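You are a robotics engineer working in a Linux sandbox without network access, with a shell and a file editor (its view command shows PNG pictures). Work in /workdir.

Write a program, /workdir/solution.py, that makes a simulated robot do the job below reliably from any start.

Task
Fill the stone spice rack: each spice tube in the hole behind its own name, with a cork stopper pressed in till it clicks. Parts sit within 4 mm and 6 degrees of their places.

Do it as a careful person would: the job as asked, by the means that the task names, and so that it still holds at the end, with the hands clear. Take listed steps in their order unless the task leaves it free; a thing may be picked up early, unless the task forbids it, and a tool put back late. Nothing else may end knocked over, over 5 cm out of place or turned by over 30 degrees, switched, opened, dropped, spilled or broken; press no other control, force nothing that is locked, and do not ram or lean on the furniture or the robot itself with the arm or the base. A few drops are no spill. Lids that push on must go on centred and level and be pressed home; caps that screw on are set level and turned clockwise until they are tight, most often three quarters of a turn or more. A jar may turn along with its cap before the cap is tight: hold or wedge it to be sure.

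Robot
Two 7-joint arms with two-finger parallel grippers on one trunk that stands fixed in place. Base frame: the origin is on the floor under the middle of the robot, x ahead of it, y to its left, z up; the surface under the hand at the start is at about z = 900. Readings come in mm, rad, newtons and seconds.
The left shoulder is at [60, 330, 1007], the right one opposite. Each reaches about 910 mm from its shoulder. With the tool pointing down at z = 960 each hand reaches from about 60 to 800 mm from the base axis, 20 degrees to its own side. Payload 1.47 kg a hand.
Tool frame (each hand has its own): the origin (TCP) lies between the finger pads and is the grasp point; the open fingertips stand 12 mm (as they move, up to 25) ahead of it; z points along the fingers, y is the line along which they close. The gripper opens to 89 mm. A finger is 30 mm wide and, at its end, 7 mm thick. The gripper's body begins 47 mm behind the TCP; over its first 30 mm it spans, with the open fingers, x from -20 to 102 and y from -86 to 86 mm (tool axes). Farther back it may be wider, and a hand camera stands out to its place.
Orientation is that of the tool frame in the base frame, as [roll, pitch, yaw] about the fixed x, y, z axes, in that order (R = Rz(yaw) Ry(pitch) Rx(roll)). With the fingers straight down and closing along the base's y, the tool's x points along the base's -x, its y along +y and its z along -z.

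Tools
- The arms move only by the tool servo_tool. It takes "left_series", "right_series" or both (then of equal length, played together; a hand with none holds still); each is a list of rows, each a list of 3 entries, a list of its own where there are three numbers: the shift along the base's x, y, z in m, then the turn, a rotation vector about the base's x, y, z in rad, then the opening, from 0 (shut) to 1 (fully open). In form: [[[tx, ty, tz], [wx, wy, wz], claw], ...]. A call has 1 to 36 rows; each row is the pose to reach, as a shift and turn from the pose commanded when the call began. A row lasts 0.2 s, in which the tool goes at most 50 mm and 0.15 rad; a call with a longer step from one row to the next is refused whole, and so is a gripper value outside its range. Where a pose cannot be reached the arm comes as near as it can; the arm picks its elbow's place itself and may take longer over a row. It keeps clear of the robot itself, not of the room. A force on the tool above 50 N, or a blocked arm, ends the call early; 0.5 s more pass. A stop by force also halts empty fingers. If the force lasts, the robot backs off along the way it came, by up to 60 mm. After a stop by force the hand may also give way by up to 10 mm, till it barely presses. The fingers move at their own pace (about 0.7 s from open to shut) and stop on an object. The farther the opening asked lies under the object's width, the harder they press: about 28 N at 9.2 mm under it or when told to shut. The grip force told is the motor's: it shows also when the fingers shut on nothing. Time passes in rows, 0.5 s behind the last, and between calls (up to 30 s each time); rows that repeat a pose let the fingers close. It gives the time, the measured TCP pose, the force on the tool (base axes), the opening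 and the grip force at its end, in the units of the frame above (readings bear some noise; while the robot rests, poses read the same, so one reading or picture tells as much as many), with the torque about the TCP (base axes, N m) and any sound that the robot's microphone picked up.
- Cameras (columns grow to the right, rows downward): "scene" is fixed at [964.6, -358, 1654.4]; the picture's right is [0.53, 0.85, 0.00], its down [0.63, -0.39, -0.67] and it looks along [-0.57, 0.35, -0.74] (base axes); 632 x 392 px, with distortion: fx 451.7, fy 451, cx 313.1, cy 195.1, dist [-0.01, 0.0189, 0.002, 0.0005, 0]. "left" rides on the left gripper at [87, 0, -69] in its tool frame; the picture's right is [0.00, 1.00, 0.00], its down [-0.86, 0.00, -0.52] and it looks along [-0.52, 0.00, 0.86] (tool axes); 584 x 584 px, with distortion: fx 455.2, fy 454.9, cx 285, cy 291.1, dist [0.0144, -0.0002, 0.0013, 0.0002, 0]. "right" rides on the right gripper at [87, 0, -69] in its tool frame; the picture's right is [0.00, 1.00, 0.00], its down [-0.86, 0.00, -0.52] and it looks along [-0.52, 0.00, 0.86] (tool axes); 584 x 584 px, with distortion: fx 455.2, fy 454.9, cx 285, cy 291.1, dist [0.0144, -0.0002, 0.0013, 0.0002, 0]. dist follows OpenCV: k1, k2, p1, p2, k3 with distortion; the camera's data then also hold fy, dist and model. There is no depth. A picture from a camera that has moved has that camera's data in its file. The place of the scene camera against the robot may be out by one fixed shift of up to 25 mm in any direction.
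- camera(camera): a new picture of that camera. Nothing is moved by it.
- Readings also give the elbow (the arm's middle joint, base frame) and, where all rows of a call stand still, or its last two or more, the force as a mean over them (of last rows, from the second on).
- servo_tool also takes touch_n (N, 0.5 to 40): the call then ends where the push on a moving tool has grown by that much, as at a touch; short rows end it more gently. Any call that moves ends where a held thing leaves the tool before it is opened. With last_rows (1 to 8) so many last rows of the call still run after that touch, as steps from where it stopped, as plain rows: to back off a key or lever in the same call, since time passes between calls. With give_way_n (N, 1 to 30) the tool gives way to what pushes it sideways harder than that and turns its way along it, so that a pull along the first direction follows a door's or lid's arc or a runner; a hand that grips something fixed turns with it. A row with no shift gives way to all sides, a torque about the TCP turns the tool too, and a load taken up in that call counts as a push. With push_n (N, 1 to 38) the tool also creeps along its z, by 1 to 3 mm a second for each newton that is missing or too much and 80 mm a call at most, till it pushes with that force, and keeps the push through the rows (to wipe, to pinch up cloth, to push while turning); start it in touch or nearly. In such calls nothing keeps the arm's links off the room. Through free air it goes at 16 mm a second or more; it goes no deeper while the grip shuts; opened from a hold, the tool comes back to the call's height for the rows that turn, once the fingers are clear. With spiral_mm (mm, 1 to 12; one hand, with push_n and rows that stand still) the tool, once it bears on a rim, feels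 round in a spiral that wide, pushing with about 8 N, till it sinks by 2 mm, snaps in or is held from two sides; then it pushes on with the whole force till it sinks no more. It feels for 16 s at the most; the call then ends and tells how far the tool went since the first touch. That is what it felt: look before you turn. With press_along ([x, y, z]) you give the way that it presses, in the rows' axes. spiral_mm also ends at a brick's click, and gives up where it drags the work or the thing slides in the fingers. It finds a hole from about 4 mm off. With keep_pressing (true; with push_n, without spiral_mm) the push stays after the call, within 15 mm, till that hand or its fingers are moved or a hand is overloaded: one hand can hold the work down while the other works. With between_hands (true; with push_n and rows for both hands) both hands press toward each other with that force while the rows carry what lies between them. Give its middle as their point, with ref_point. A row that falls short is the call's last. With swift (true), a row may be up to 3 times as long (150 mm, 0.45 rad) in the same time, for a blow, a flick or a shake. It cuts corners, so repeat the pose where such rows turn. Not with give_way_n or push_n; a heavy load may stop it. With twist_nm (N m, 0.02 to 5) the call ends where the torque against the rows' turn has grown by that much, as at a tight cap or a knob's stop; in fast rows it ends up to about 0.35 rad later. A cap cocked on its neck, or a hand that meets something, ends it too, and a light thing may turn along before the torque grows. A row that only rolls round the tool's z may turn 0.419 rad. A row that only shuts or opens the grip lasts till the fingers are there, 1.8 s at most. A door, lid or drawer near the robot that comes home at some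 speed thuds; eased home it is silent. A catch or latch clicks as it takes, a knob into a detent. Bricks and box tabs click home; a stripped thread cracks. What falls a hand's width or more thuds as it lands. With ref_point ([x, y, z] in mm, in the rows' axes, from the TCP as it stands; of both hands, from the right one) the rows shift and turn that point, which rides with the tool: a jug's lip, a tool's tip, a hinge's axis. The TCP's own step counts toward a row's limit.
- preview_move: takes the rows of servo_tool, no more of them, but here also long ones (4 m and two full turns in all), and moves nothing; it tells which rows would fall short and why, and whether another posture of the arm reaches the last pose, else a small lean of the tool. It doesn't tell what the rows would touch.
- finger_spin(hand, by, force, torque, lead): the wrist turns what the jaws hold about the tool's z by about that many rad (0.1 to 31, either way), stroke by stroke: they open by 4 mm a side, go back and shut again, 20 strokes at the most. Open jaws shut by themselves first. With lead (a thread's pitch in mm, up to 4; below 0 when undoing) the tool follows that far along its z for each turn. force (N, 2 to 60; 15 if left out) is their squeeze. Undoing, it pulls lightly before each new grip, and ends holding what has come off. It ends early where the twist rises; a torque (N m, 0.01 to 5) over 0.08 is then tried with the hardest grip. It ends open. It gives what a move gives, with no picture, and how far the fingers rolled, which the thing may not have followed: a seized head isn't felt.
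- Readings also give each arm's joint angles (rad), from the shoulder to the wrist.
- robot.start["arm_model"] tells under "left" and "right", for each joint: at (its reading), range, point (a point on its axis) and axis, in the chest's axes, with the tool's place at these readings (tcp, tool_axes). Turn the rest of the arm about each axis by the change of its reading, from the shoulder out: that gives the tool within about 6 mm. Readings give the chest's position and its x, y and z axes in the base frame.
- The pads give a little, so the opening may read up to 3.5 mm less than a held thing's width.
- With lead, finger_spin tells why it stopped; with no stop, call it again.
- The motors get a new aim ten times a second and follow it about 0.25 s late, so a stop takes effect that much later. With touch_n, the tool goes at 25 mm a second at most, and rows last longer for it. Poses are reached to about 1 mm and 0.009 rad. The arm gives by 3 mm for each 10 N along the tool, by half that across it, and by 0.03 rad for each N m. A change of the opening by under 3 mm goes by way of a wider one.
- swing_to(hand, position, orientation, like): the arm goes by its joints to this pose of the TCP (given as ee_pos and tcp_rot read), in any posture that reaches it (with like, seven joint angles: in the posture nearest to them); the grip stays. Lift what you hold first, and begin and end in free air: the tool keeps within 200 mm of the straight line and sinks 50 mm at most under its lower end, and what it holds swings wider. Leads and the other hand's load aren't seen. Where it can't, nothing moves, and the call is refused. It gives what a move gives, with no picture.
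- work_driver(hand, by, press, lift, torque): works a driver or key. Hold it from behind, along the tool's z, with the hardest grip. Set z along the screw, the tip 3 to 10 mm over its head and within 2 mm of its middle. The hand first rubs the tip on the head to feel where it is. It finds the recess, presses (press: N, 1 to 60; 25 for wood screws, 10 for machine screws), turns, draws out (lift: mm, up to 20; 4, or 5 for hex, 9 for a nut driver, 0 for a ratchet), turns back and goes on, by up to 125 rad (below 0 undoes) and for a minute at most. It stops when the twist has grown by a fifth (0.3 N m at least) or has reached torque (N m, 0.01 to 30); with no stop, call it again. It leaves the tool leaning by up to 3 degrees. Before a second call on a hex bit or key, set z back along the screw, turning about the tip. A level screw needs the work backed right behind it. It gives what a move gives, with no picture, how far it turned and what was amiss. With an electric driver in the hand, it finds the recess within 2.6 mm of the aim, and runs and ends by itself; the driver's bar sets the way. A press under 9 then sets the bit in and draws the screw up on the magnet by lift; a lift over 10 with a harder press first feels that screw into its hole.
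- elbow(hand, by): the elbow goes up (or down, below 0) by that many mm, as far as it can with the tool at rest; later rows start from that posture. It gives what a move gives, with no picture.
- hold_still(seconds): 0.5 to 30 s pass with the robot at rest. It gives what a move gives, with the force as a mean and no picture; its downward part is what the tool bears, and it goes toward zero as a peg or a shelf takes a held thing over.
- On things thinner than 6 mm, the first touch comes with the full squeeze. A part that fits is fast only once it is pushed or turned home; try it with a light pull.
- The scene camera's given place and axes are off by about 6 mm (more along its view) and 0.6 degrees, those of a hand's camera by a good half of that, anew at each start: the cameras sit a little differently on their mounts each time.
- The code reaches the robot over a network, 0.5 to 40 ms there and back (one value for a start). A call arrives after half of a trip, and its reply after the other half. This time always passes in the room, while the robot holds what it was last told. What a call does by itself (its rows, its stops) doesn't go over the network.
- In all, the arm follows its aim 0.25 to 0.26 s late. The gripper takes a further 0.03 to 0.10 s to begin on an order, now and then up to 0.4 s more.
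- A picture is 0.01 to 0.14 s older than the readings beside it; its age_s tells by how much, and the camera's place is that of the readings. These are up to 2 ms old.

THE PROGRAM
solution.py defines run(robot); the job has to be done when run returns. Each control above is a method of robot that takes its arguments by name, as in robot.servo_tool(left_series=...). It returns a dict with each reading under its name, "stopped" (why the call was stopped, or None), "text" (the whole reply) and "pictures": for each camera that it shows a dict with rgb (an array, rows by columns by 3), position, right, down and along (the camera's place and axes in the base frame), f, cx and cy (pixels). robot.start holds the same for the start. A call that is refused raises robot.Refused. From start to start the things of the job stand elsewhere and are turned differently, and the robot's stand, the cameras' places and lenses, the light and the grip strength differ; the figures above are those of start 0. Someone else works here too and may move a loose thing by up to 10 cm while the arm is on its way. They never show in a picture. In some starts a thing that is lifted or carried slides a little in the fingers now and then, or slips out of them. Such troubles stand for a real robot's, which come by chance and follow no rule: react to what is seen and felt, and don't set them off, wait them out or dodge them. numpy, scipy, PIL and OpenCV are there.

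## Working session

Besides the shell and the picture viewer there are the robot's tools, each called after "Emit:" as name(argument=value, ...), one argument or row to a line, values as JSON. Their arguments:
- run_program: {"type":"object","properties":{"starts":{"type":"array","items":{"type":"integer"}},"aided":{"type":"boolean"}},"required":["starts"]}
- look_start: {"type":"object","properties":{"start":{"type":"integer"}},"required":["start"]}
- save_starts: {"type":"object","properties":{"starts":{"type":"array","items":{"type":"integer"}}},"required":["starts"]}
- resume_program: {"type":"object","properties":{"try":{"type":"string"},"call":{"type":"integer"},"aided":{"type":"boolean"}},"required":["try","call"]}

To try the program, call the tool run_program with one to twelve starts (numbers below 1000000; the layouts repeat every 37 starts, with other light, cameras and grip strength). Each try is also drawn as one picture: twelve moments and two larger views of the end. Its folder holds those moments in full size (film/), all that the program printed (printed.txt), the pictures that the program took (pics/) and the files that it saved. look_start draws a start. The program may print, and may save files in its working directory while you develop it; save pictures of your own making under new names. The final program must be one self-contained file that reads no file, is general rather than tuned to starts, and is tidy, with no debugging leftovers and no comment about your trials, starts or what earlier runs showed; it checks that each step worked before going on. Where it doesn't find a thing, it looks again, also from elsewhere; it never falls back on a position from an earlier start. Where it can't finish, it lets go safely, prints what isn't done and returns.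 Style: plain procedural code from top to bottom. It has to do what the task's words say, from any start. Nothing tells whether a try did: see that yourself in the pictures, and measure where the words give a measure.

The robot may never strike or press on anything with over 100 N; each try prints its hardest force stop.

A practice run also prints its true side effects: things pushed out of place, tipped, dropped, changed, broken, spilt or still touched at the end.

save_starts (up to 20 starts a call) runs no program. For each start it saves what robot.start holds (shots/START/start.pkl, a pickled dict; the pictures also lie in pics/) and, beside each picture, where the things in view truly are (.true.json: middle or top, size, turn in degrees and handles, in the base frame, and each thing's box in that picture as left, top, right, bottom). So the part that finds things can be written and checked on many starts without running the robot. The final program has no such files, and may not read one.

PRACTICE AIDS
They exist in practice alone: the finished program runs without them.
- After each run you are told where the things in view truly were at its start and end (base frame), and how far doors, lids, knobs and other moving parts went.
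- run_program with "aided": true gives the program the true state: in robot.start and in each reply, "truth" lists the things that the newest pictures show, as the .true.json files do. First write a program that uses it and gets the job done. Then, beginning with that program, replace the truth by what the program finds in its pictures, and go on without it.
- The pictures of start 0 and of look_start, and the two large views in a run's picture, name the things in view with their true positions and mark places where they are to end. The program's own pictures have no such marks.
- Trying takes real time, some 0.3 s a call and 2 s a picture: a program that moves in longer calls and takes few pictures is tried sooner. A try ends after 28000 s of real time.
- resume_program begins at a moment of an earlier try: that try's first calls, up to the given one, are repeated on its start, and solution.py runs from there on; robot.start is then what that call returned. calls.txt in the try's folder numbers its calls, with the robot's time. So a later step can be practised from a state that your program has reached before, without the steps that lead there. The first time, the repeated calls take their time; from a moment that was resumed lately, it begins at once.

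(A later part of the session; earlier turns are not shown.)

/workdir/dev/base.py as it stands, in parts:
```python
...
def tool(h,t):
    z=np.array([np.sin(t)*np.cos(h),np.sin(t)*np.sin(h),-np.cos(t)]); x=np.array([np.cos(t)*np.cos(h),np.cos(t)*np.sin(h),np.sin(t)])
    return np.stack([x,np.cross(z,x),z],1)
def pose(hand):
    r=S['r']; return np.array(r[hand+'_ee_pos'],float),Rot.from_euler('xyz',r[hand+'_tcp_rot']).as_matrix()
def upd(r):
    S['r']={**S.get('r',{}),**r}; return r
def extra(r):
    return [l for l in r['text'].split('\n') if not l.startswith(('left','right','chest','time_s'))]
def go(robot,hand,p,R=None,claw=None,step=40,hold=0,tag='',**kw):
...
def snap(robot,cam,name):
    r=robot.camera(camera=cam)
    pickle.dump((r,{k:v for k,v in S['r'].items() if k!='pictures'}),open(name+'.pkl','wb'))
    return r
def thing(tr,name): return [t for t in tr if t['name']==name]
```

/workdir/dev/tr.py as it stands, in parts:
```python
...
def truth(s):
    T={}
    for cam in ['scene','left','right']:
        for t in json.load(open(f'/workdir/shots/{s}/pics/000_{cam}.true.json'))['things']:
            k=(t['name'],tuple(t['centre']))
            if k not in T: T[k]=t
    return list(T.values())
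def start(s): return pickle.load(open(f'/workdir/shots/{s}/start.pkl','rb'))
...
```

```bash
cd /workdir; cat dev/base.py dev/lib.py dev/tr.py dev/sheet.py dev/t5.py dev/t2.py; cat solution.py | tail -80
```

```text
import numpy as np, cv2, pickle, time
from scipy.spatial.transform import Rotation as Rot
SH={'left':np.array([60.,330,1007]),'right':np.array([60.,-330,1007])}
S={}; CMD={}; Z=np.array([0,0,1.])
np.set_printoptions(suppress=True,precision=3,linewidth=200)
def tool(h,t):
    z=np.array([np.sin(t)*np.cos(h),np.sin(t)*np.sin(h),-np.cos(t)]); x=np.array([np.cos(t)*np.cos(h),np.cos(t)*np.sin(h),np.sin(t)])
    return np.stack([x,np.cross(z,x),z],1)
def pose(hand):
    r=S['r']; return np.array(r[hand+'_ee_pos'],float),Rot.from_euler('xyz',r[hand+'_tcp_rot']).as_matrix()
def upd(r):
    S['r']={**S.get('r',{}),**r}; return r
def extra(r):
    return [l for l in r['text'].split('\n') if not l.startswith(('left','right','chest','time_s'))]
def go(robot,hand,p,R=None,claw=None,step=40,hold=0,tag='',**kw):
    if hand not in CMD: CMD[hand]=pose(hand)
    p0,R0=CMD[hand]; p=np.array(p,float)
    if R is None:R=R0
    if claw is None: claw=S.get('claw'+hand,1.0)
    S['claw'+hand]=claw
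    w=Rot.from_matrix(R@R0.T).as_rotvec(); d=np.array(p)-p0
    n=int(max(1,np.ceil(np.linalg.norm(d)/step),np.ceil(np.linalg.norm(w)/0.14)))
    rows=[[list(d*(i+1)/n/1000),list(w*(i+1)/n),claw] for i in range(n)]
    rows+=[rows[-1]]*hold
    r=upd(robot.servo_tool(**{hand+'_series':rows},**kw))
    p1,R1=pose(hand)
    CMD[hand]=(p,R)
    if r['stopped']:
        f=np.clip((p1-p0)@d/max(d@d,1e-6),0,1); CMD[hand]=(p0+f*d,Rot.from_rotvec(w*f).as_matrix()@R0)
    if 'push_n' in kw or 'give_way_n' in kw: CMD[hand]=(p1,R)
    print(tag,hand[0],np.round(p,1),'e',np.round(p1-p,1),np.round(Rot.from_matrix(R1@R.T).as_rotvec()*1000),'F',r[hand+'_ft_force'],'g',r[hand+'_finger_gap'],r[hand+'_grasp_force'],(r['stopped'] or '')[:60],[e for e in extra(r) if not e.startswith('stopped')] or '')
    return r
def flip(robot,hand):
    s=1 if hand=='left' else -1
    for k in range(2):
        p,R=pose(hand)
        go(robot,hand,p,Rot.from_rotvec([0,0,s*1.2]).as_matrix()@R)
def snap(robot,cam,name):
    r=robot.camera(camera=cam)
    pickle.dump((r,{k:v for k,v in S['r'].items() if k!='pictures'}),open(name+'.pkl','wb'))
    return r
def thing(tr,name): return [t for t in tr if t['name']==name]
import glob,pickle,json,time
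for f in sorted(glob.glob('/workdir/src/*.py')): exec(compile(open(f).read(),f,'exec'))
np.set_printoptions(suppress=True,precision=2,linewidth=200)
def ld(run,n,mount=np.zeros(6)):
    r,st=pickle.load(open(f'/workdir/runs/{run}/{n}.pkl','rb')); cam=list(r['pictures'])[0]
    v=make_view(r['pictures'][cam],mount,st.get(cam+'_finger_gap')); v['truth']=r.get('truth',[]); v['st']=st; return v
def tru(v,name): return [t for t in v['truth'] if name in t['name']]
import pickle,cv2,numpy as np,json
def truth(s):
    T={}
    for cam in ['scene','left','right']:
        for t in json.load(open(f'/workdir/shots/{s}/pics/000_{cam}.true.json'))['things']:
            k=(t['name'],tuple(t['centre']))
            if k not in T: T[k]=t
    return list(T.values())
def start(s): return pickle.load(open(f'/workdir/shots/{s}/start.pkl','rb'))
if __name__=='__main__':
  for s in range(37):
    d=start(s); th=truth(s)
    r=[t for t in th if 'rack' in t['name']][0]; c=([t for t in th if 'carrier' in t['name']] or [dict(centre=0,yaw=0)])[0]
    ck=np.array([t['centre'] for t in th if 'cork' in t['name']])
    tb=[t for t in th if t['name'].endswith('tube')]
    print(s,'rack',r['centre'],r['yaw'],'car',c['centre'],c['yaw'],'ck',len(ck),ck.min(0)[:2],ck.max(0)[:2],len(tb),set(t['name'] for t in th if not any(w in t['name'] for w in ['rack','tube','cork'])),d['left_ee_pos'],d['right_ee_pos'],d['pictures']['scene']['position'])
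import sys,pickle,cv2,numpy as np
d=sys.argv[1]; ims=[]
for n in sys.argv[2:]:
    if n.endswith('.png'): im=cv2.imread(f'{d}/{n}')
    else: im=list(pickle.load(open(f'{d}/{n}.pkl','rb'))[0]['pictures'].values())[0]['rgb'][:,:,::-1]
    s=440/max(im.shape[:2]); im=cv2.resize(im,None,fx=s,fy=s,interpolation=cv2.INTER_AREA); im=cv2.copyMakeBorder(im,0,440-im.shape[0],0,440-im.shape[1],0)
    cv2.putText(im,n[-16:],(5,20),0,.6,(0,255,255),2); ims.append(im)
k=min(4,len(ims))
while len(ims)%k: ims.append(ims[0]*0)
cv2.imwrite('/workdir/dev/v.jpg',np.vstack([np.hstack(ims[i:i+k]) for i in range(0,len(ims),k)]),[1,90])
exec(open('/workdir/dev/lib.py').read())
ALL=[];M={}
for s in [1,8,18,23,27,0]:
  for h in ['left','right']:
    if h=='right' and s in (18,23): continue
    S=[];last=None
    for n in 's0 c0 c1 c2 c3 c4 c5'.split():
        v=ld(f'007_start{s}',f'{h}_{n}'); t=tru(v,'rack')[0]; tp=np.r_[t['centre'][:2],np.radians(t['yaw'])]
        t0=time.time();p=search_rack(v,onto_plane(v,[[290,290]],938)[0],150);t0=time.time()-t0
        p2,m,q=fit_rack(v,p,range(7))
        e=lambda p:np.r_[(p-tp)[:2],np.degrees(wrap(p[2]-tp[2]))]
        if np.abs(e(p2)).max()>9 or q<0.7: print('  ',s,h,n,e(p),e(p2),round(q,2),round(t0,1))
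        if last is not None and np.abs(tp-last).max()>0.1: S=[];print('   moved at',n)
        last=tp
        if n=='s0':
            c=label_colours(v,p2)
            if all(k is not None for k in c): print('  ',[k[:4] for k in name_colours(c,list(LABELS))])
        p2,m,q=fit_rack(v,tp,range(7))
        if q>0.5: S.append((v,m))
    mount,pose,rms=solve_mount(S,tp); M[s,h]=mount
    print(s,h,len(S),mount[:3],np.degrees(mount[3:]),e(pose),round(rms,3)); ALL.append((S,mount,pose))
pickle.dump(M,open('/workdir/dev/mounts.pkl','wb'))
R=[]
for S,mount,pose in ALL:
    for v,m in S: R.append(np.c_[rack_misses(remount(v,mount),pose,m),m[1],m[2],m[3]])
R=np.vstack(R)
for k in range(7):
    a=R[(R[:,5]==0)&(np.abs(R[:,1]-HOLES[k,0])<16)]; print('hole',k,np.linalg.lstsq(np.c_[a[:,3:5],np.ones(len(a))],a[:,0],rcond=None)[0],[round(np.median(R[(R[:,5]==2)&(np.abs(R[:,1]-HOLES[k,0]-sg*LABEL_HALF)<.1),0]),2) for sg in (1,-1)])
for y in STRIP: print(y,np.median(R[(R[:,5]==1)&(R[:,2]==y),0]))
import sys; sys.path.insert(0,'/workdir/dev')
from tr import *
SH={'left':np.array([60.,330,1007]),'right':np.array([60.,-330,1007])}
def tool(h,t):
    z=np.array([np.sin(t)*np.cos(h),np.sin(t)*np.sin(h),-np.cos(t)]); x=np.array([np.cos(t)*np.cos(h),np.cos(t)*np.sin(h),np.sin(t)])
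    return np.stack([x,np.cross(z,x),z],1)
def wd(hand,p,R):
    v=np.array(p)-247*R[:,2]-SH[hand]; a=v@R[:,2]; b=np.sqrt(v@v-a*a); return np.hypot(a,b-76)
def need(hand,p,axis,dl,lim=632):
    for t in range(0,76,5):
        for h in ([axis+k*np.pi+np.radians(d) for k in (0,1) for d in np.linspace(-dl,dl,7)]):
            if wd(hand,p,tool(h,np.radians(t)))<lim: return t
    return 99
for s in range(37):
    th=truth(s); r=[t for t in th if 'rack' in t['name']][0]; y=np.radians(r['yaw'])
    ex=np.array([np.cos(y),np.sin(y)]);ey=np.array([-ex[1],ex[0]])
    H=[np.array(r['centre'][:2])+43*k*ex+16.5*ey for k in range(-3,4)]
    f=lambda L:' '.join('%2d'%v for v in L)
    tb=np.array([t['centre'] for t in th if t['name'].endswith('tube')]); 
    ck=np.array([t['centre'] for t in th if 'cork' in t['name']])
    print('%2d %4d'%(s,r['yaw']),'L',f([need('left',[*h,1050],y,25) for h in H]),' R',f([need('right',[*h,1050],y,25) for h in H]),' tubeL',max(need('left',[*p[:2],1050],0,90) for p in tb),'tubeR',f(sorted(need('right',[*p[:2],1040],0,90) for p in tb)[::3]),'corkR',max(need('right',[*p[:2],940],0,90) for p in ck),'corkL',f(sorted(need('left',[*p[:2],940],0,90) for p in ck)[::3]))
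import numpy as np, cv2, pickle, time
from scipy.spatial.transform import Rotation as Rot
SH={'left':np.array([60.,330,1007]),'right':np.array([60.,-330,1007])}
S={}; CMD={}; Z=np.array([0,0,1.])
np.set_printoptions(suppress=True,precision=3,linewidth=200)
def tool(h,t):
    z=np.array([np.sin(t)*np.cos(h),np.sin(t)*np.sin(h),-np.cos(t)]); x=np.array([np.cos(t)*np.cos(h),np.cos(t)*np.sin(h),np.sin(t)])
    return np.stack([x,np.cross(z,x),z],1)
def pose(hand):
    r=S['r']; return np.array(r[hand+'_ee_pos'],float),Rot.from_euler('xyz',r[hand+'_tcp_rot']).as_matrix()
def upd(r):
    S['r']={**S.get('r',{}),**r}; return r
def extra(r):
    return [l for l in r['text'].split('\n') if not l.startswith(('left','right','chest','time_s'))]
def go(robot,hand,p,R=None,claw=None,step=40,hold=0,tag='',**kw):
    if hand not in CMD: CMD[hand]=pose(hand)
    p0,R0=CMD[hand]; p=np.array(p,float)
    if R is None:R=R0
    if claw is None: claw=S.get('claw'+hand,1.0)
    S['claw'+hand]=claw
    w=Rot.from_matrix(R@R0.T).as_rotvec(); d=np.array(p)-p0
    n=int(max(1,np.ceil(np.linalg.norm(d)/step),np.ceil(np.linalg.norm(w)/0.14)))
    rows=[[list(d*(i+1)/n/1000),list(w*(i+1)/n),claw] for i in range(n)]
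    rows+=[rows[-1]]*hold
    r=upd(robot.servo_tool(**{hand+'_series':rows},**kw))
    p1,R1=pose(hand)
    CMD[hand]=(p,R)
    if r['stopped']:
        f=np.clip((p1-p0)@d/max(d@d,1e-6),0,1); CMD[hand]=(p0+f*d,Rot.from_rotvec(w*f).as_matrix()@R0)
    if 'push_n' in kw or 'give_way_n' in kw: CMD[hand]=(p1,R)
    print(tag,hand[0],np.round(p,1),'e',np.round(p1-p,1),np.round(Rot.from_matrix(R1@R.T).as_rotvec()*1000),'F',r[hand+'_ft_force'],'g',r[hand+'_finger_gap'],r[hand+'_grasp_force'],(r['stopped'] or '')[:60],[e for e in extra(r) if not e.startswith('stopped')] or '')
    return r
def flip(robot,hand):
    s=1 if hand=='left' else -1
    for k in range(2):
        p,R=pose(hand)
        go(robot,hand,p,Rot.from_rotvec([0,0,s*1.2]).as_matrix()@R)
def snap(robot,cam,name):
    r=robot.camera(camera=cam)
    pickle.dump((r,{k:v for k,v in S['r'].items() if k!='pictures'}),open(name+'.pkl','wb'))
    return r
def thing(tr,name): return [t for t in tr if t['name']==name]
def wd(hand,p,R):
    v=np.array(p)-247*R[:,2]-SH[hand]; a=v@R[:,2]; b=np.sqrt(v@v-a*a); return np.hypot(a,b-76)
def view(robot,hand,P,h,t,d,name):
    R=tool(h,np.radians(t)); al=R@[-0.517,0,0.856]
    p=P-d*al-R@[87,0,-69]
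    k=(SH[hand]-p)*[1,1,0]; k/=np.linalg.norm(k)
    while wd(hand,p,R)>630: p=p+5*k
    q=CMD[hand][0]
    if np.linalg.norm((q-p)[:2])>150 and min(q[2],p[2])<1080:
        go(robot,hand,(q+p)/2*[1,1,0]+Z*1130,R)
    go(robot,hand,p,R,hold=1); snap(robot,hand,name)
def run(robot):
    import builtins
    upd(robot.start); tr=robot.start['truth']
    rk=np.array(thing(tr,'stone spice rack')[0]['centre'])+Z*19
    tb=np.mean([t['centre'] for t in tr if t['name'].endswith('tube')],0)
    ck=np.array([t['centre'] for t in thing(tr,'cork stopper')])
    go(robot,'right',[380,-380,1200]); go(robot,'left',[380,330,1200])
    flip(robot,'right'); flip(robot,'left')
    snap(robot,'scene','sc')
    for hand,sg in [('left',1),('right',-1)]:
        view(robot,hand,np.array([620,sg*20,900.]),-sg*0.5,31,450,hand+'_s0')
        a=np.arctan2(*(rk-SH[hand])[1::-1])
        for i,(dh,t,d) in enumerate([(0,31,270),(0.9,35,170),(0,52,190),(-0.9,35,170),(-0.4,20,230),(0.4,40,135)]):
            view(robot,hand,rk,a+dh,t,d,f'{hand}_c{i}')
        if hand=='left':
            view(robot,hand,np.array([570,250,900.]),0,31,450,hand+'_s1')
            view(robot,hand,tb,0,31,260,hand+'_t0')
            view(robot,hand,tb,0.8,45,220,hand+'_t1')
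            go(robot,'left',[380,330,1200],tool(0,0.5))
        else:
            view(robot,hand,np.array([600,-290,900.]),0,31,450,hand+'_s1')
            view(robot,hand,ck[0],0,31,170,hand+'_k0')
            view(robot,hand,ck[3],0.4,45,170,hand+'_k1')
    print('-'*1500)
```

```bash
cd /workdir; python dev/sheet.py runs/007_start1 sc left_s0 left_s1 left_t0 left_t1 right_s1 right_k0 right_k1 left_c0 left_c1 left_c2 left_c5; cp dev/v.jpg dev/v2.jpg; python dev/sheet.py runs/006_start0 b1 b2 b3 b4 b5 b6 b7 b8 b9 b10 b11 b12
```

```text
(no output)
```

View /workdir/dev/v2.jpg

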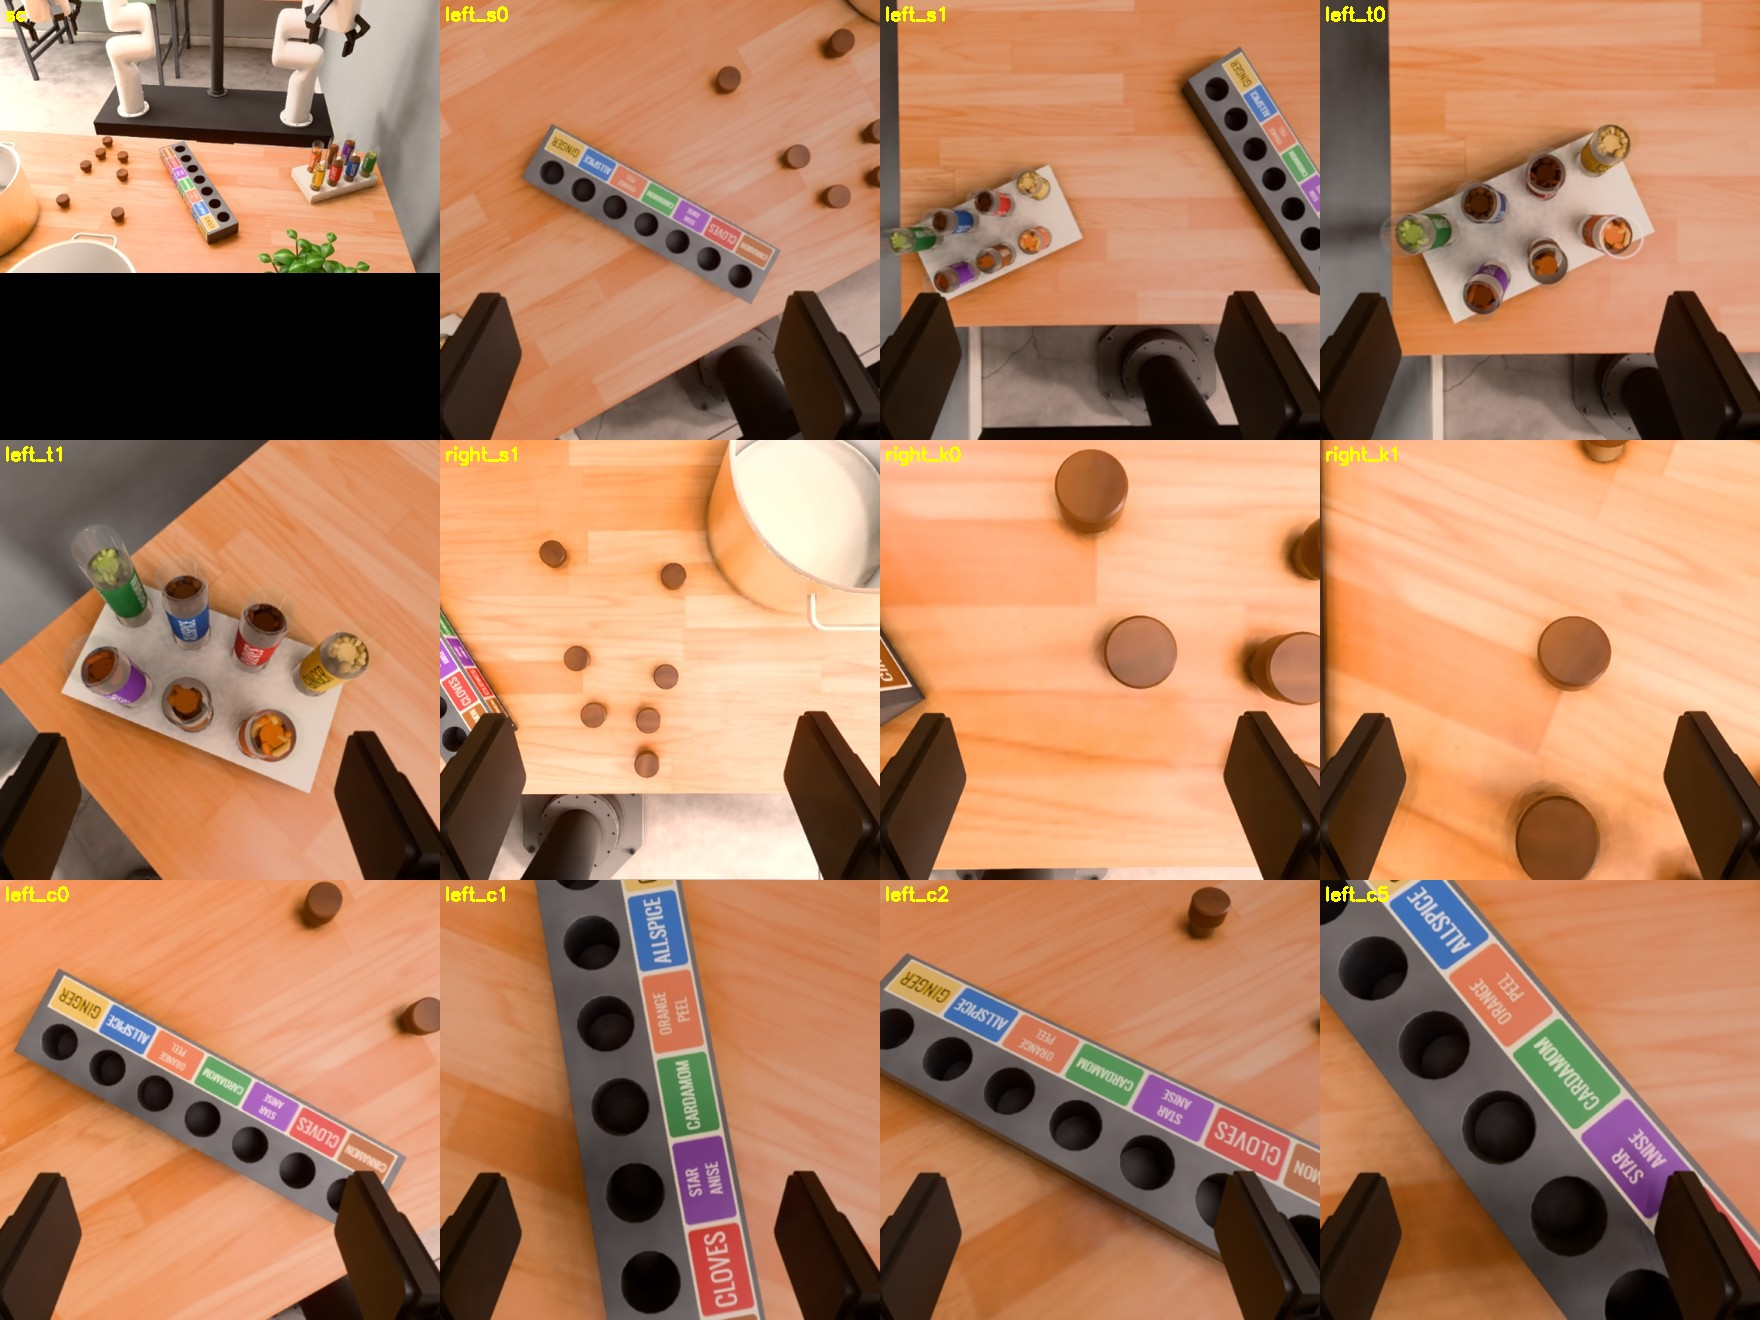

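View /workdir/dev/v.jpg

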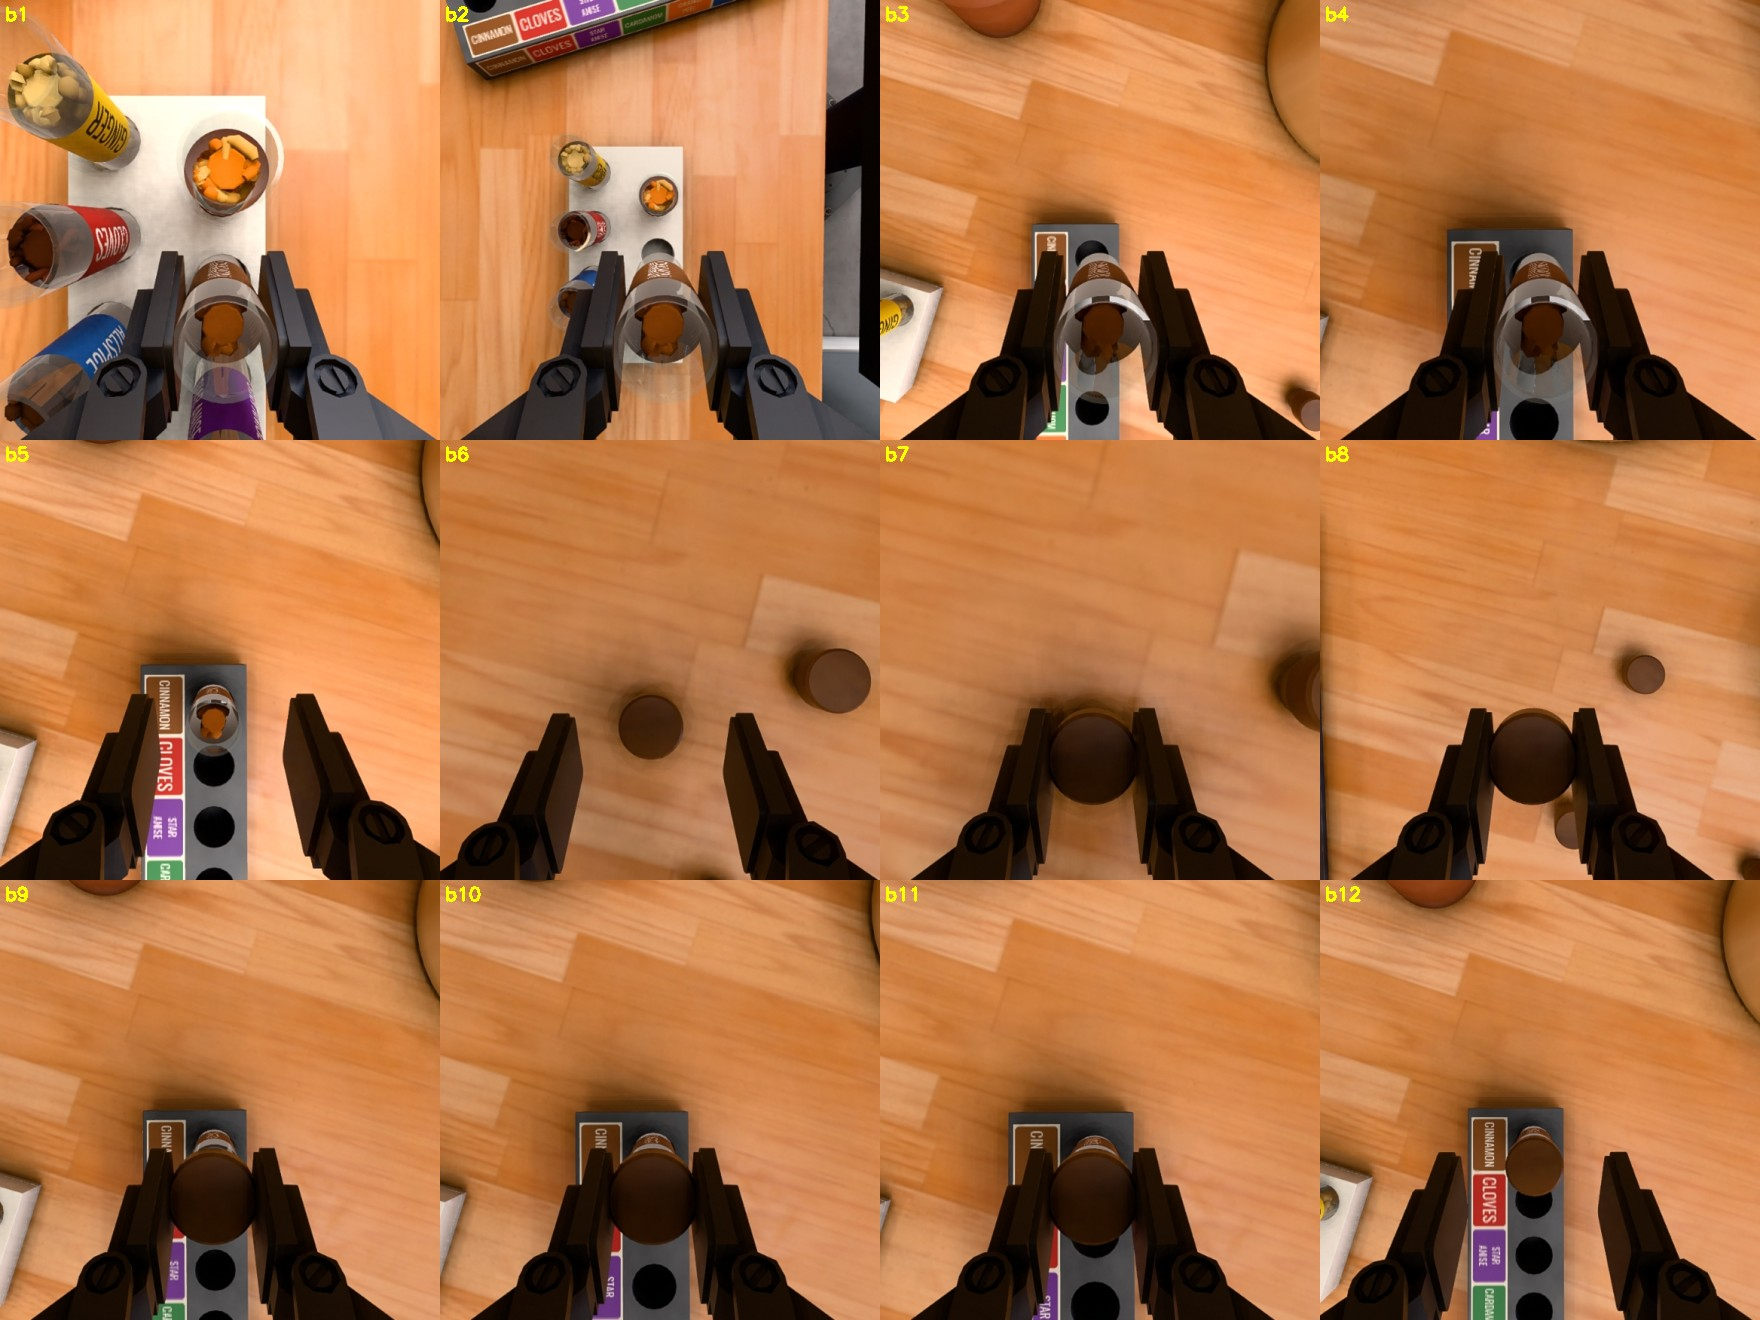

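```bash
cd /workdir; python dev/t2.py; python - <<'E'
import sys; sys.path.insert(0,'dev')
from tr import *
d=start(0); 
for h in ['left','right']:
    m=d['arm_model'][h]; print(h,m if not isinstance(m,dict) else {k:v for k,v in m.items()})
print([ (t['name'],t['centre'],t.get('size'),t.get('yaw')) for t in truth(0) if not t['name'].endswith('tube') and 'cork' not in t['name']])
print(truth(0)[3])
E
```

```text
 0 -162 L  5  0  0  0  0  0  0  R 15  5  0  0  0  0  0  tubeL 0 tubeR 10 25 40 corkR 0 corkL  0 10 45
 1   32 L  0  0  0  0  5 10 20  R  0  0  0  5 15 25 35  tubeL 0 tubeR 40 55 99 corkR 5 corkL 10 20 99
 2  -42 L  0  0 10 15 25 35 45  R  0  5  5 10 15 20 25  tubeL 10 tubeR 30 40 60 corkR 5 corkL 10 35 99
 3   14 L  0  0  0  0  0 10 15  R  0  0 10 15 25 35 45  tubeL 0 tubeR 40 55 99 corkR 5 corkL  0  5 40
 4   18 L  0  0  0  0  5 10 15  R  0  0  0  0  0  5 10  tubeL 0 tubeR  0  0  5 corkR 0 corkL  5 35 99
 5 -108 L 10 10 10 10 15 15 20  R 35 25 20 10  5  0  0  tubeL 0 tubeR 45 65 99 corkR 0 corkL  0 10 55
 6 -138 L 25 25 20 20 20 20 20  R 20 10  5  0  0  0  0  tubeL 0 tubeR 20 35 55 corkR 0 corkL  0 20 40
 7  -82 L  0  0  5 10 15 25 30  R 25 20 15 15 10  5  5  tubeL 0 tubeR 30 40 99 corkR 0 corkL  0 35 99
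 8   -2 L  5 10 20 25 35 45 60  R  0  0 10 15 25 35 45  tubeL 0 tubeR  0  0 15 corkR 0 corkL 15 50 99
 9   42 L  0  0  0  0  0  0  0  R  0  0  0  0  5 10 20  tubeL 0 tubeR 20 35 55 corkR 0 corkL  0 10 30
10  177 L 35 30 20 15  5  0  0  R 25 15  5  0  0  0  0  tubeL 10 tubeR 30 50 99 corkR 0 corkL 10 45 99
11  -15 L  0  0  0 10 15 25 35  R  0  0  0  5 10 15 25  tubeL 0 tubeR 10 20 40 corkR 0 corkL  0 20 50
12 -174 L 20 15  5  0  0  0  0  R 20 10  5  0  0  0  0  tubeL 0 tubeR  5 15 25 corkR 0 corkL  0 10 99
13  -23 L  0  0  0  5 15 25 30  R  0  0  0  5 10 15 25  tubeL 0 tubeR 15 25 40 corkR 5 corkL  0 60 99
14  -24 L  0  0  0  0 10 20 30  R  0  5 10 15 20 25 30  tubeL 0 tubeR 40 55 99 corkR 0 corkL  0 15 45
15  168 L 35 25 20 10  0  0  0  R 50 40 30 25 20 10  5  tubeL 0 tubeR 45 75 99 corkR 5 corkL  0 20 55
16  177 L 35 25 15 10  0  0  0  R 45 35 25 20 15  5  0  tubeL 0 tubeR 30 45 70 corkR 10 corkL  5 25 99
17  -70 L  0  0  0  0  0  5 15  R 15 10  5  0  0  0  0  tubeL 0 tubeR 25 35 60 corkR 0 corkL  0  5 65
18 -136 L 10  5  0  0  0  0  0  R 35 25 15  5  0  0  0  tubeL 0 tubeR 15 25 50 corkR 0 corkL  0  0 20
19  -90 L  0  0  0  5 10 15 20  R 20 15 10  5  0  0  0  tubeL 0 tubeR 20 35 50 corkR 0 corkL  0 25 50
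20  -50 L  0  0  0  0  5 15 25  R 25 25 25 25 25 25 25  tubeL 5 tubeR 50 99 99 corkR 0 corkL  0 20 45
21   22 L 20 25 25 30 35 45 50  R  0  0  0  5 15 20 30  tubeL 0 tubeR  0  0 15 corkR 0 corkL 35 60 99
22 -136 L 50 50 45 45 45 45 50  R 40 30 20 10  5  0  0  tubeL 0 tubeR 25 35 55 corkR 0 corkL 10 35 99
23 -117 L 55 55 60 70 65 60 55  R 55 45 35 30 20 15  5  tubeL 0 tubeR 35 50 99 corkR 10 corkL 15 35 99
24  144 L 50 35 25 15 10  0  0  R 15  5  0  0  0  0  0  tubeL 0 tubeR 10 20 35 corkR 0 corkL 20 50 99
25   29 L  0  0  5 10 15 20 25  R  0  0  0  0  5 15 25  tubeL 0 tubeR 10 20 40 corkR 0 corkL  5 45 99
26  158 L  5  0  0  0  0  0  0  R 15 10  5  0  0  0  0  tubeL 0 tubeR 40 55 99 corkR 0 corkL  0  0 10
27   -3 L  0  0  5 10 20 30 35  R  0  0  5 15 20 30 35  tubeL 5 tubeR 25 40 99 corkR 0 corkL  5 30 99
28   25 L  0  0  0  0  5 10 15  R  0  0  0  5 15 25 35  tubeL 10 tubeR 55 99 99 corkR 0 corkL  0 20 50
29 -179 L 45 35 25 15 10  5  0  R 30 25 15  5  0  0  0  tubeL 0 tubeR  5 20 35 corkR 0 corkL 10 30 99
30  178 L 50 40 30 25 15 10  5  R 10  5  0  0  0  0  0  tubeL 0 tubeR 20 30 40 corkR 0 corkL  5 25 50
31  -91 L  0  0  0  5 10 15 25  R  0  0  0  0  0  0  0  tubeL 0 tubeR  5 20 40 corkR 0 corkL  5 25 60
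32  -94 L  0  0  0  5 10 15 20  R 15 10  5  0  0  0  0  tubeL 0 tubeR 15 25 50 corkR 0 corkL  0 25 55
33  -91 L 25 25 30 35 45 50 60  R 25 20 15 10 10  5  5  tubeL 10 tubeR 25 35 65 corkR 10 corkL 15 65 99
34 -103 L  0  0  5 10 10 15 20  R  5  0  0  0  0  0  0  tubeL 0 tubeR 15 25 35 corkR 5 corkL  0 45 99
35  -86 L 20 25 30 40 45 50 65  R 35 30 30 25 25 20 20  tubeL 0 tubeR 10 20 40 corkR 15 corkL  0 50 99
36  179 L 40 30 20 15  5  0  0  R 40 30 20 15  5  0  0  tubeL 0 tubeR 15 30 50 corkR 0 corkL  0 20 99
left {'at': [0.7765, -0.39078, -0.18867, 1.75266, -0.07295, 1.77291, -2.55446], 'range': [[-3.05433, 3.05433], [-2.02458, 2.05949], [-3.05433, 3.05433], [-0.05236, 3.15905], [-3.05433, 3.05433], [-1.65806, 3.10669], [-3.05433, 3.05433]], 'point': [[60.0, 330.0, 0.0], [60.0, 330.0, 0.0], [-19.6, 408.2, 270.9], [21.3, 381.8, 290.6], [290.9, 209.2, 435.0], [290.9, 209.2, 435.0], [354.1, 167.1, 338.0]], 'axis': [[0.0, 0.0, -1.0], [0.7008, 0.7134, 0.0], [0.2717, -0.2669, -0.9246], [0.5647, 0.8222, -0.0714], [-0.8156, 0.5427, -0.2008], [0.554, 0.8325, 0.0], [0.0001, 0.0, 1.0]], 'slides': [False, False, False, False, False, False, False], 'tcp': [354.1, 167.1, 188.2], 'tool_axes': [[-1.0, 0.0001, 0.0001], [0.0001, 1.0, 0.0], [-0.0001, 0.0, -1.0]]}
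right {'at': [1.04283, -0.35936, -0.35727, 1.81654, -0.12462, 1.6626, -2.44625], 'range': [[-3.05433, 3.05433], [-2.02458, 2.05949], [-3.05433, 3.05433], [-0.05236, 3.15905], [-3.05433, 3.05433], [-1.65806, 3.10669], [-3.05433, 3.05433]], 'point': [[60.0, -330.0, 0.0], [60.0, -330.0, 0.0], [8.1, -419.0, 274.3], [47.2, -388.5, 291.6], [309.7, -181.9, 399.6], [309.7, -181.9, 399.6], [368.2, -133.2, 302.6]], 'axis': [[0.0, 0.0, 1.0], [-0.8639, 0.5037, 0.0], [-0.1771, -0.3038, 0.9361], [-0.6444, 0.7547, 0.123], [0.7646, 0.6379, 0.0918], [-0.6406, 0.7679, -0.0007], [0.0006, -0.0004, -1.0]], 'slides': [False, False, False, False, False, False, False], 'tcp': [368.3, -133.3, 152.8], 'tool_axes': [[-1.0, 0.0002, -0.0006], [0.0002, 1.0, -0.0004], [0.0006, -0.0004, -1.0]]}
[('stone spice rack', [518.0, 7.0, 919.0], [315.0, 75.0, 38.0], -162.0), ('tube carrier', [519.0, 253.0, 915.0], [190.0, 100.0, 30.0], -89.0)]
{'name': 'star anise tube', 'centre': [490.0, 300.0, 963.0], 'size': [27.0, 27.0, 110.0], 'yaw': -64.0, 'tilt': 0, 'foot_top_z': [908.0, 1018.0], 'box': [445, 129, 468, 166]}
```

```bash
cd /workdir; cat dev/base.py > solution.py; cat >> solution.py <<'E'
import builtins
LOG=open('log.txt','w')
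def print(*a): builtins.print(*a,file=LOG,flush=True)
def swing(robot,hand,p,R,like):
    r=upd(robot.swing_to(hand=hand,position=list(map(float,p)),orientation=list(Rot.from_matrix(R).as_euler('xyz')),like=like))
    CMD[hand]=(np.array(p,float),R); p1,R1=pose(hand)
    print('swing',hand,p1-p,Rot.from_matrix(R1@R.T).as_rotvec(),r[hand+'_joint angles'],r[hand+'_elbow'],r['time_s'],extra(r))
def run(robot):
    upd(robot.start); tr=robot.start['truth']
    swing(robot,'right',[420,-330,1200],tool(0,.54),[0,-.5,0,1.2,0,1.2,0])
    swing(robot,'left',[420,300,1200],tool(0,.54),[0,-.5,0,1.2,0,1.2,0])
    t=np.radians(31)
    tb=np.array(thing(tr,'ginger tube')[0]['centre']); h=-0.7
    R=tool(h,t); off=-7*R[:,2]*[1,1,0]/np.sin(t)*0.5
    g=np.r_[tb[:2],1002]+off
    r=robot.preview_move(left_series=[[list((g+Z*100-CMD['left'][0])/1000),list(Rot.from_matrix(R@CMD['left'][1].T).as_rotvec()),0.5],[[0.6,0,0],[0,0,0],0.5]]); print({k:v for k,v in r.items() if k!='pictures'})
    r=robot.preview_move(left_series=[[[0.01,0,0],[0,0,0],0.5]]); print({k:v for k,v in r.items() if k!='pictures'})
    go(robot,'left',g+Z*100,R,claw=.45); tr=snap(robot,'left','a0')['truth']
    tb=np.array(thing(tr,'ginger tube')[0]['centre']);g=np.r_[tb[:2],1002]+off
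    go(robot,'left',g+Z*50); snap(robot,'left','a1');go(robot,'left',g,touch_n=5); snap(robot,'left','a2');go(robot,'left',g,claw=0); snap(robot,'left','a3')
    go(robot,'left',g+Z*135); snap(robot,'left','a4')
    def hole(k):
        rk=thing(snap(robot,'scene','sc')['truth'],'stone spice rack')[0]; y=np.radians(rk['yaw'])
        ex=np.array([np.cos(y),np.sin(y),0]);ey=np.cross(Z,ex)
        return np.array(rk['centre'])*[1,1,0]+43*k*ex+14.2*ey,y
    H,y=hole(0); h=y+np.pi; R=tool(h,t); f=np.array([np.cos(h),np.sin(h),0]); l=np.cross(Z,f)
    go(robot,'left',H+Z*1137,R); H,y=hole(0); P=H-3.5*f
    go(robot,'left',P+Z*1060); snap(robot,'left','a5')
    for z in (1050,1045,1040,1040,1040,1042,1044): go(robot,'left',P+Z*z,tag='still')
    for d in (1,1,1,-1,-1,-1,2,-2): go(robot,'left',CMD['left'][0]+d*f,tag='side')
    for i,(a,b) in enumerate([(0,0),(1.5,0),(-1.5,0),(0,1.5),(0,-1.5),(3,0),(-3,0),(0,3),(0,-3)]):
        Q=P+a*f+b*l
        go(robot,'left',Q+Z*1038,tag='up')
        r=go(robot,'left',Q+Z*1018,step=2.5,touch_n=3,tag=f'try {a} {b}')
        p1,R1=pose('left'); foot=p1+R1@(R.T@(3.5*f-94*Z))-H; print('   foot',foot@f,foot@l,foot[2],'Ff,Fl',np.dot(r['left_ft_force'],f),np.dot(r['left_ft_force'],l),r['left_wrist_torque'])
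        snap(robot,'left',f'i{i}')
        go(robot,'left',np.r_[CMD['left'][0][:2],1038],tag='up')
    Q=P+3*f+1*l
    go(robot,'left',Q+Z*1034)
    r=go(robot,'left',Q+Z*1034,push_n=8,spiral_mm=5,press_along=[0,0,-1],tag='spiral'); print(r['text'],r['time_s'])
    snap(robot,'left','sp')
E
```

```text
(no output)
```

Emit:
run_program(
  starts=[0],
  aided=true,
)

```text
start 0: the program ran to its end; ended at 77 s after 73 calls; force stops 0; side effects: sr tube6 is still touched; picture: runs/008_start0/film.png
truly, at the start (base frame, mm): stone spice rack middle [518.0, 7.0, 919.0], turned -162.0 degrees; cinnamon tube middle [491.0, 252.0, 963.0], turned -114.0 degrees; cloves tube middle [547.0, 229.0, 963.0], turned -89.0 degrees; star anise tube middle [490.0, 300.0, 963.0], turned -64.0 degrees; cardamom tube middle [546.0, 325.0, 963.0], turned -114.0 degrees; orange peel tube middle [491.0, 204.0, 963.0], turned -89.0 degrees; allspice tube middle [546.0, 277.0, 963.0], turned -64.0 degrees; ginger tube middle [548.0, 181.0, 963.0], turned -114.0 degrees; cork stopper middle [391.0, -132.0, 913.0], turned -53.0 degrees; cork stopper middle [377.0, -273.0, 913.0], turned -99.0 degrees; cork stopper middle [483.0, -411.0, 913.0], turned -56.0 degrees; cork stopper middle [487.0, -254.0, 913.0], turned -78.0 degrees; cork stopper middle [374.0, -327.0, 913.0], turned -109.0 degrees; cork stopper middle [572.0, -199.0, 913.0], turned -69.0 degrees; cork stopper middle [615.0, -276.0, 913.0], turned -114.0 degrees; tube carrier middle [519.0, 253.0, 915.0], turned -89.0 degrees
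truly, at the end (base frame, mm): stone spice rack middle [518.0, 7.0, 919.0], turned -162.0 degrees; cinnamon tube middle [490.0, 253.0, 963.0], turned -115.0 degrees; cloves tube middle [545.0, 229.0, 963.0], turned -93.0 degrees; star anise tube middle [489.0, 301.0, 963.0], turned -65.0 degrees; cardamom tube middle [545.0, 325.0, 963.0], turned -115.0 degrees; orange peel tube middle [490.0, 205.0, 963.0], turned -90.0 degrees; allspice tube middle [545.0, 277.0, 963.0], turned -65.0 degrees; ginger tube middle [520.0, -5.0, 963.0], turned -56.0 degrees; cork stopper middle [391.0, -132.0, 913.0], turned -53.0 degrees; cork stopper middle [377.0, -273.0, 913.0], turned -99.0 degrees; cork stopper middle [483.0, -411.0, 913.0], turned -56.0 degrees; cork stopper middle [487.0, -254.0, 913.0], turned -78.0 degrees; cork stopper middle [374.0, -327.0, 913.0], turned -109.0 degrees; cork stopper middle [572.0, -199.0, 913.0], turned -69.0 degrees; cork stopper middle [615.0, -276.0, 913.0], turned -114.0 degrees; tube carrier middle [517.0, 253.0, 915.0], turned -90.0 degrees
```

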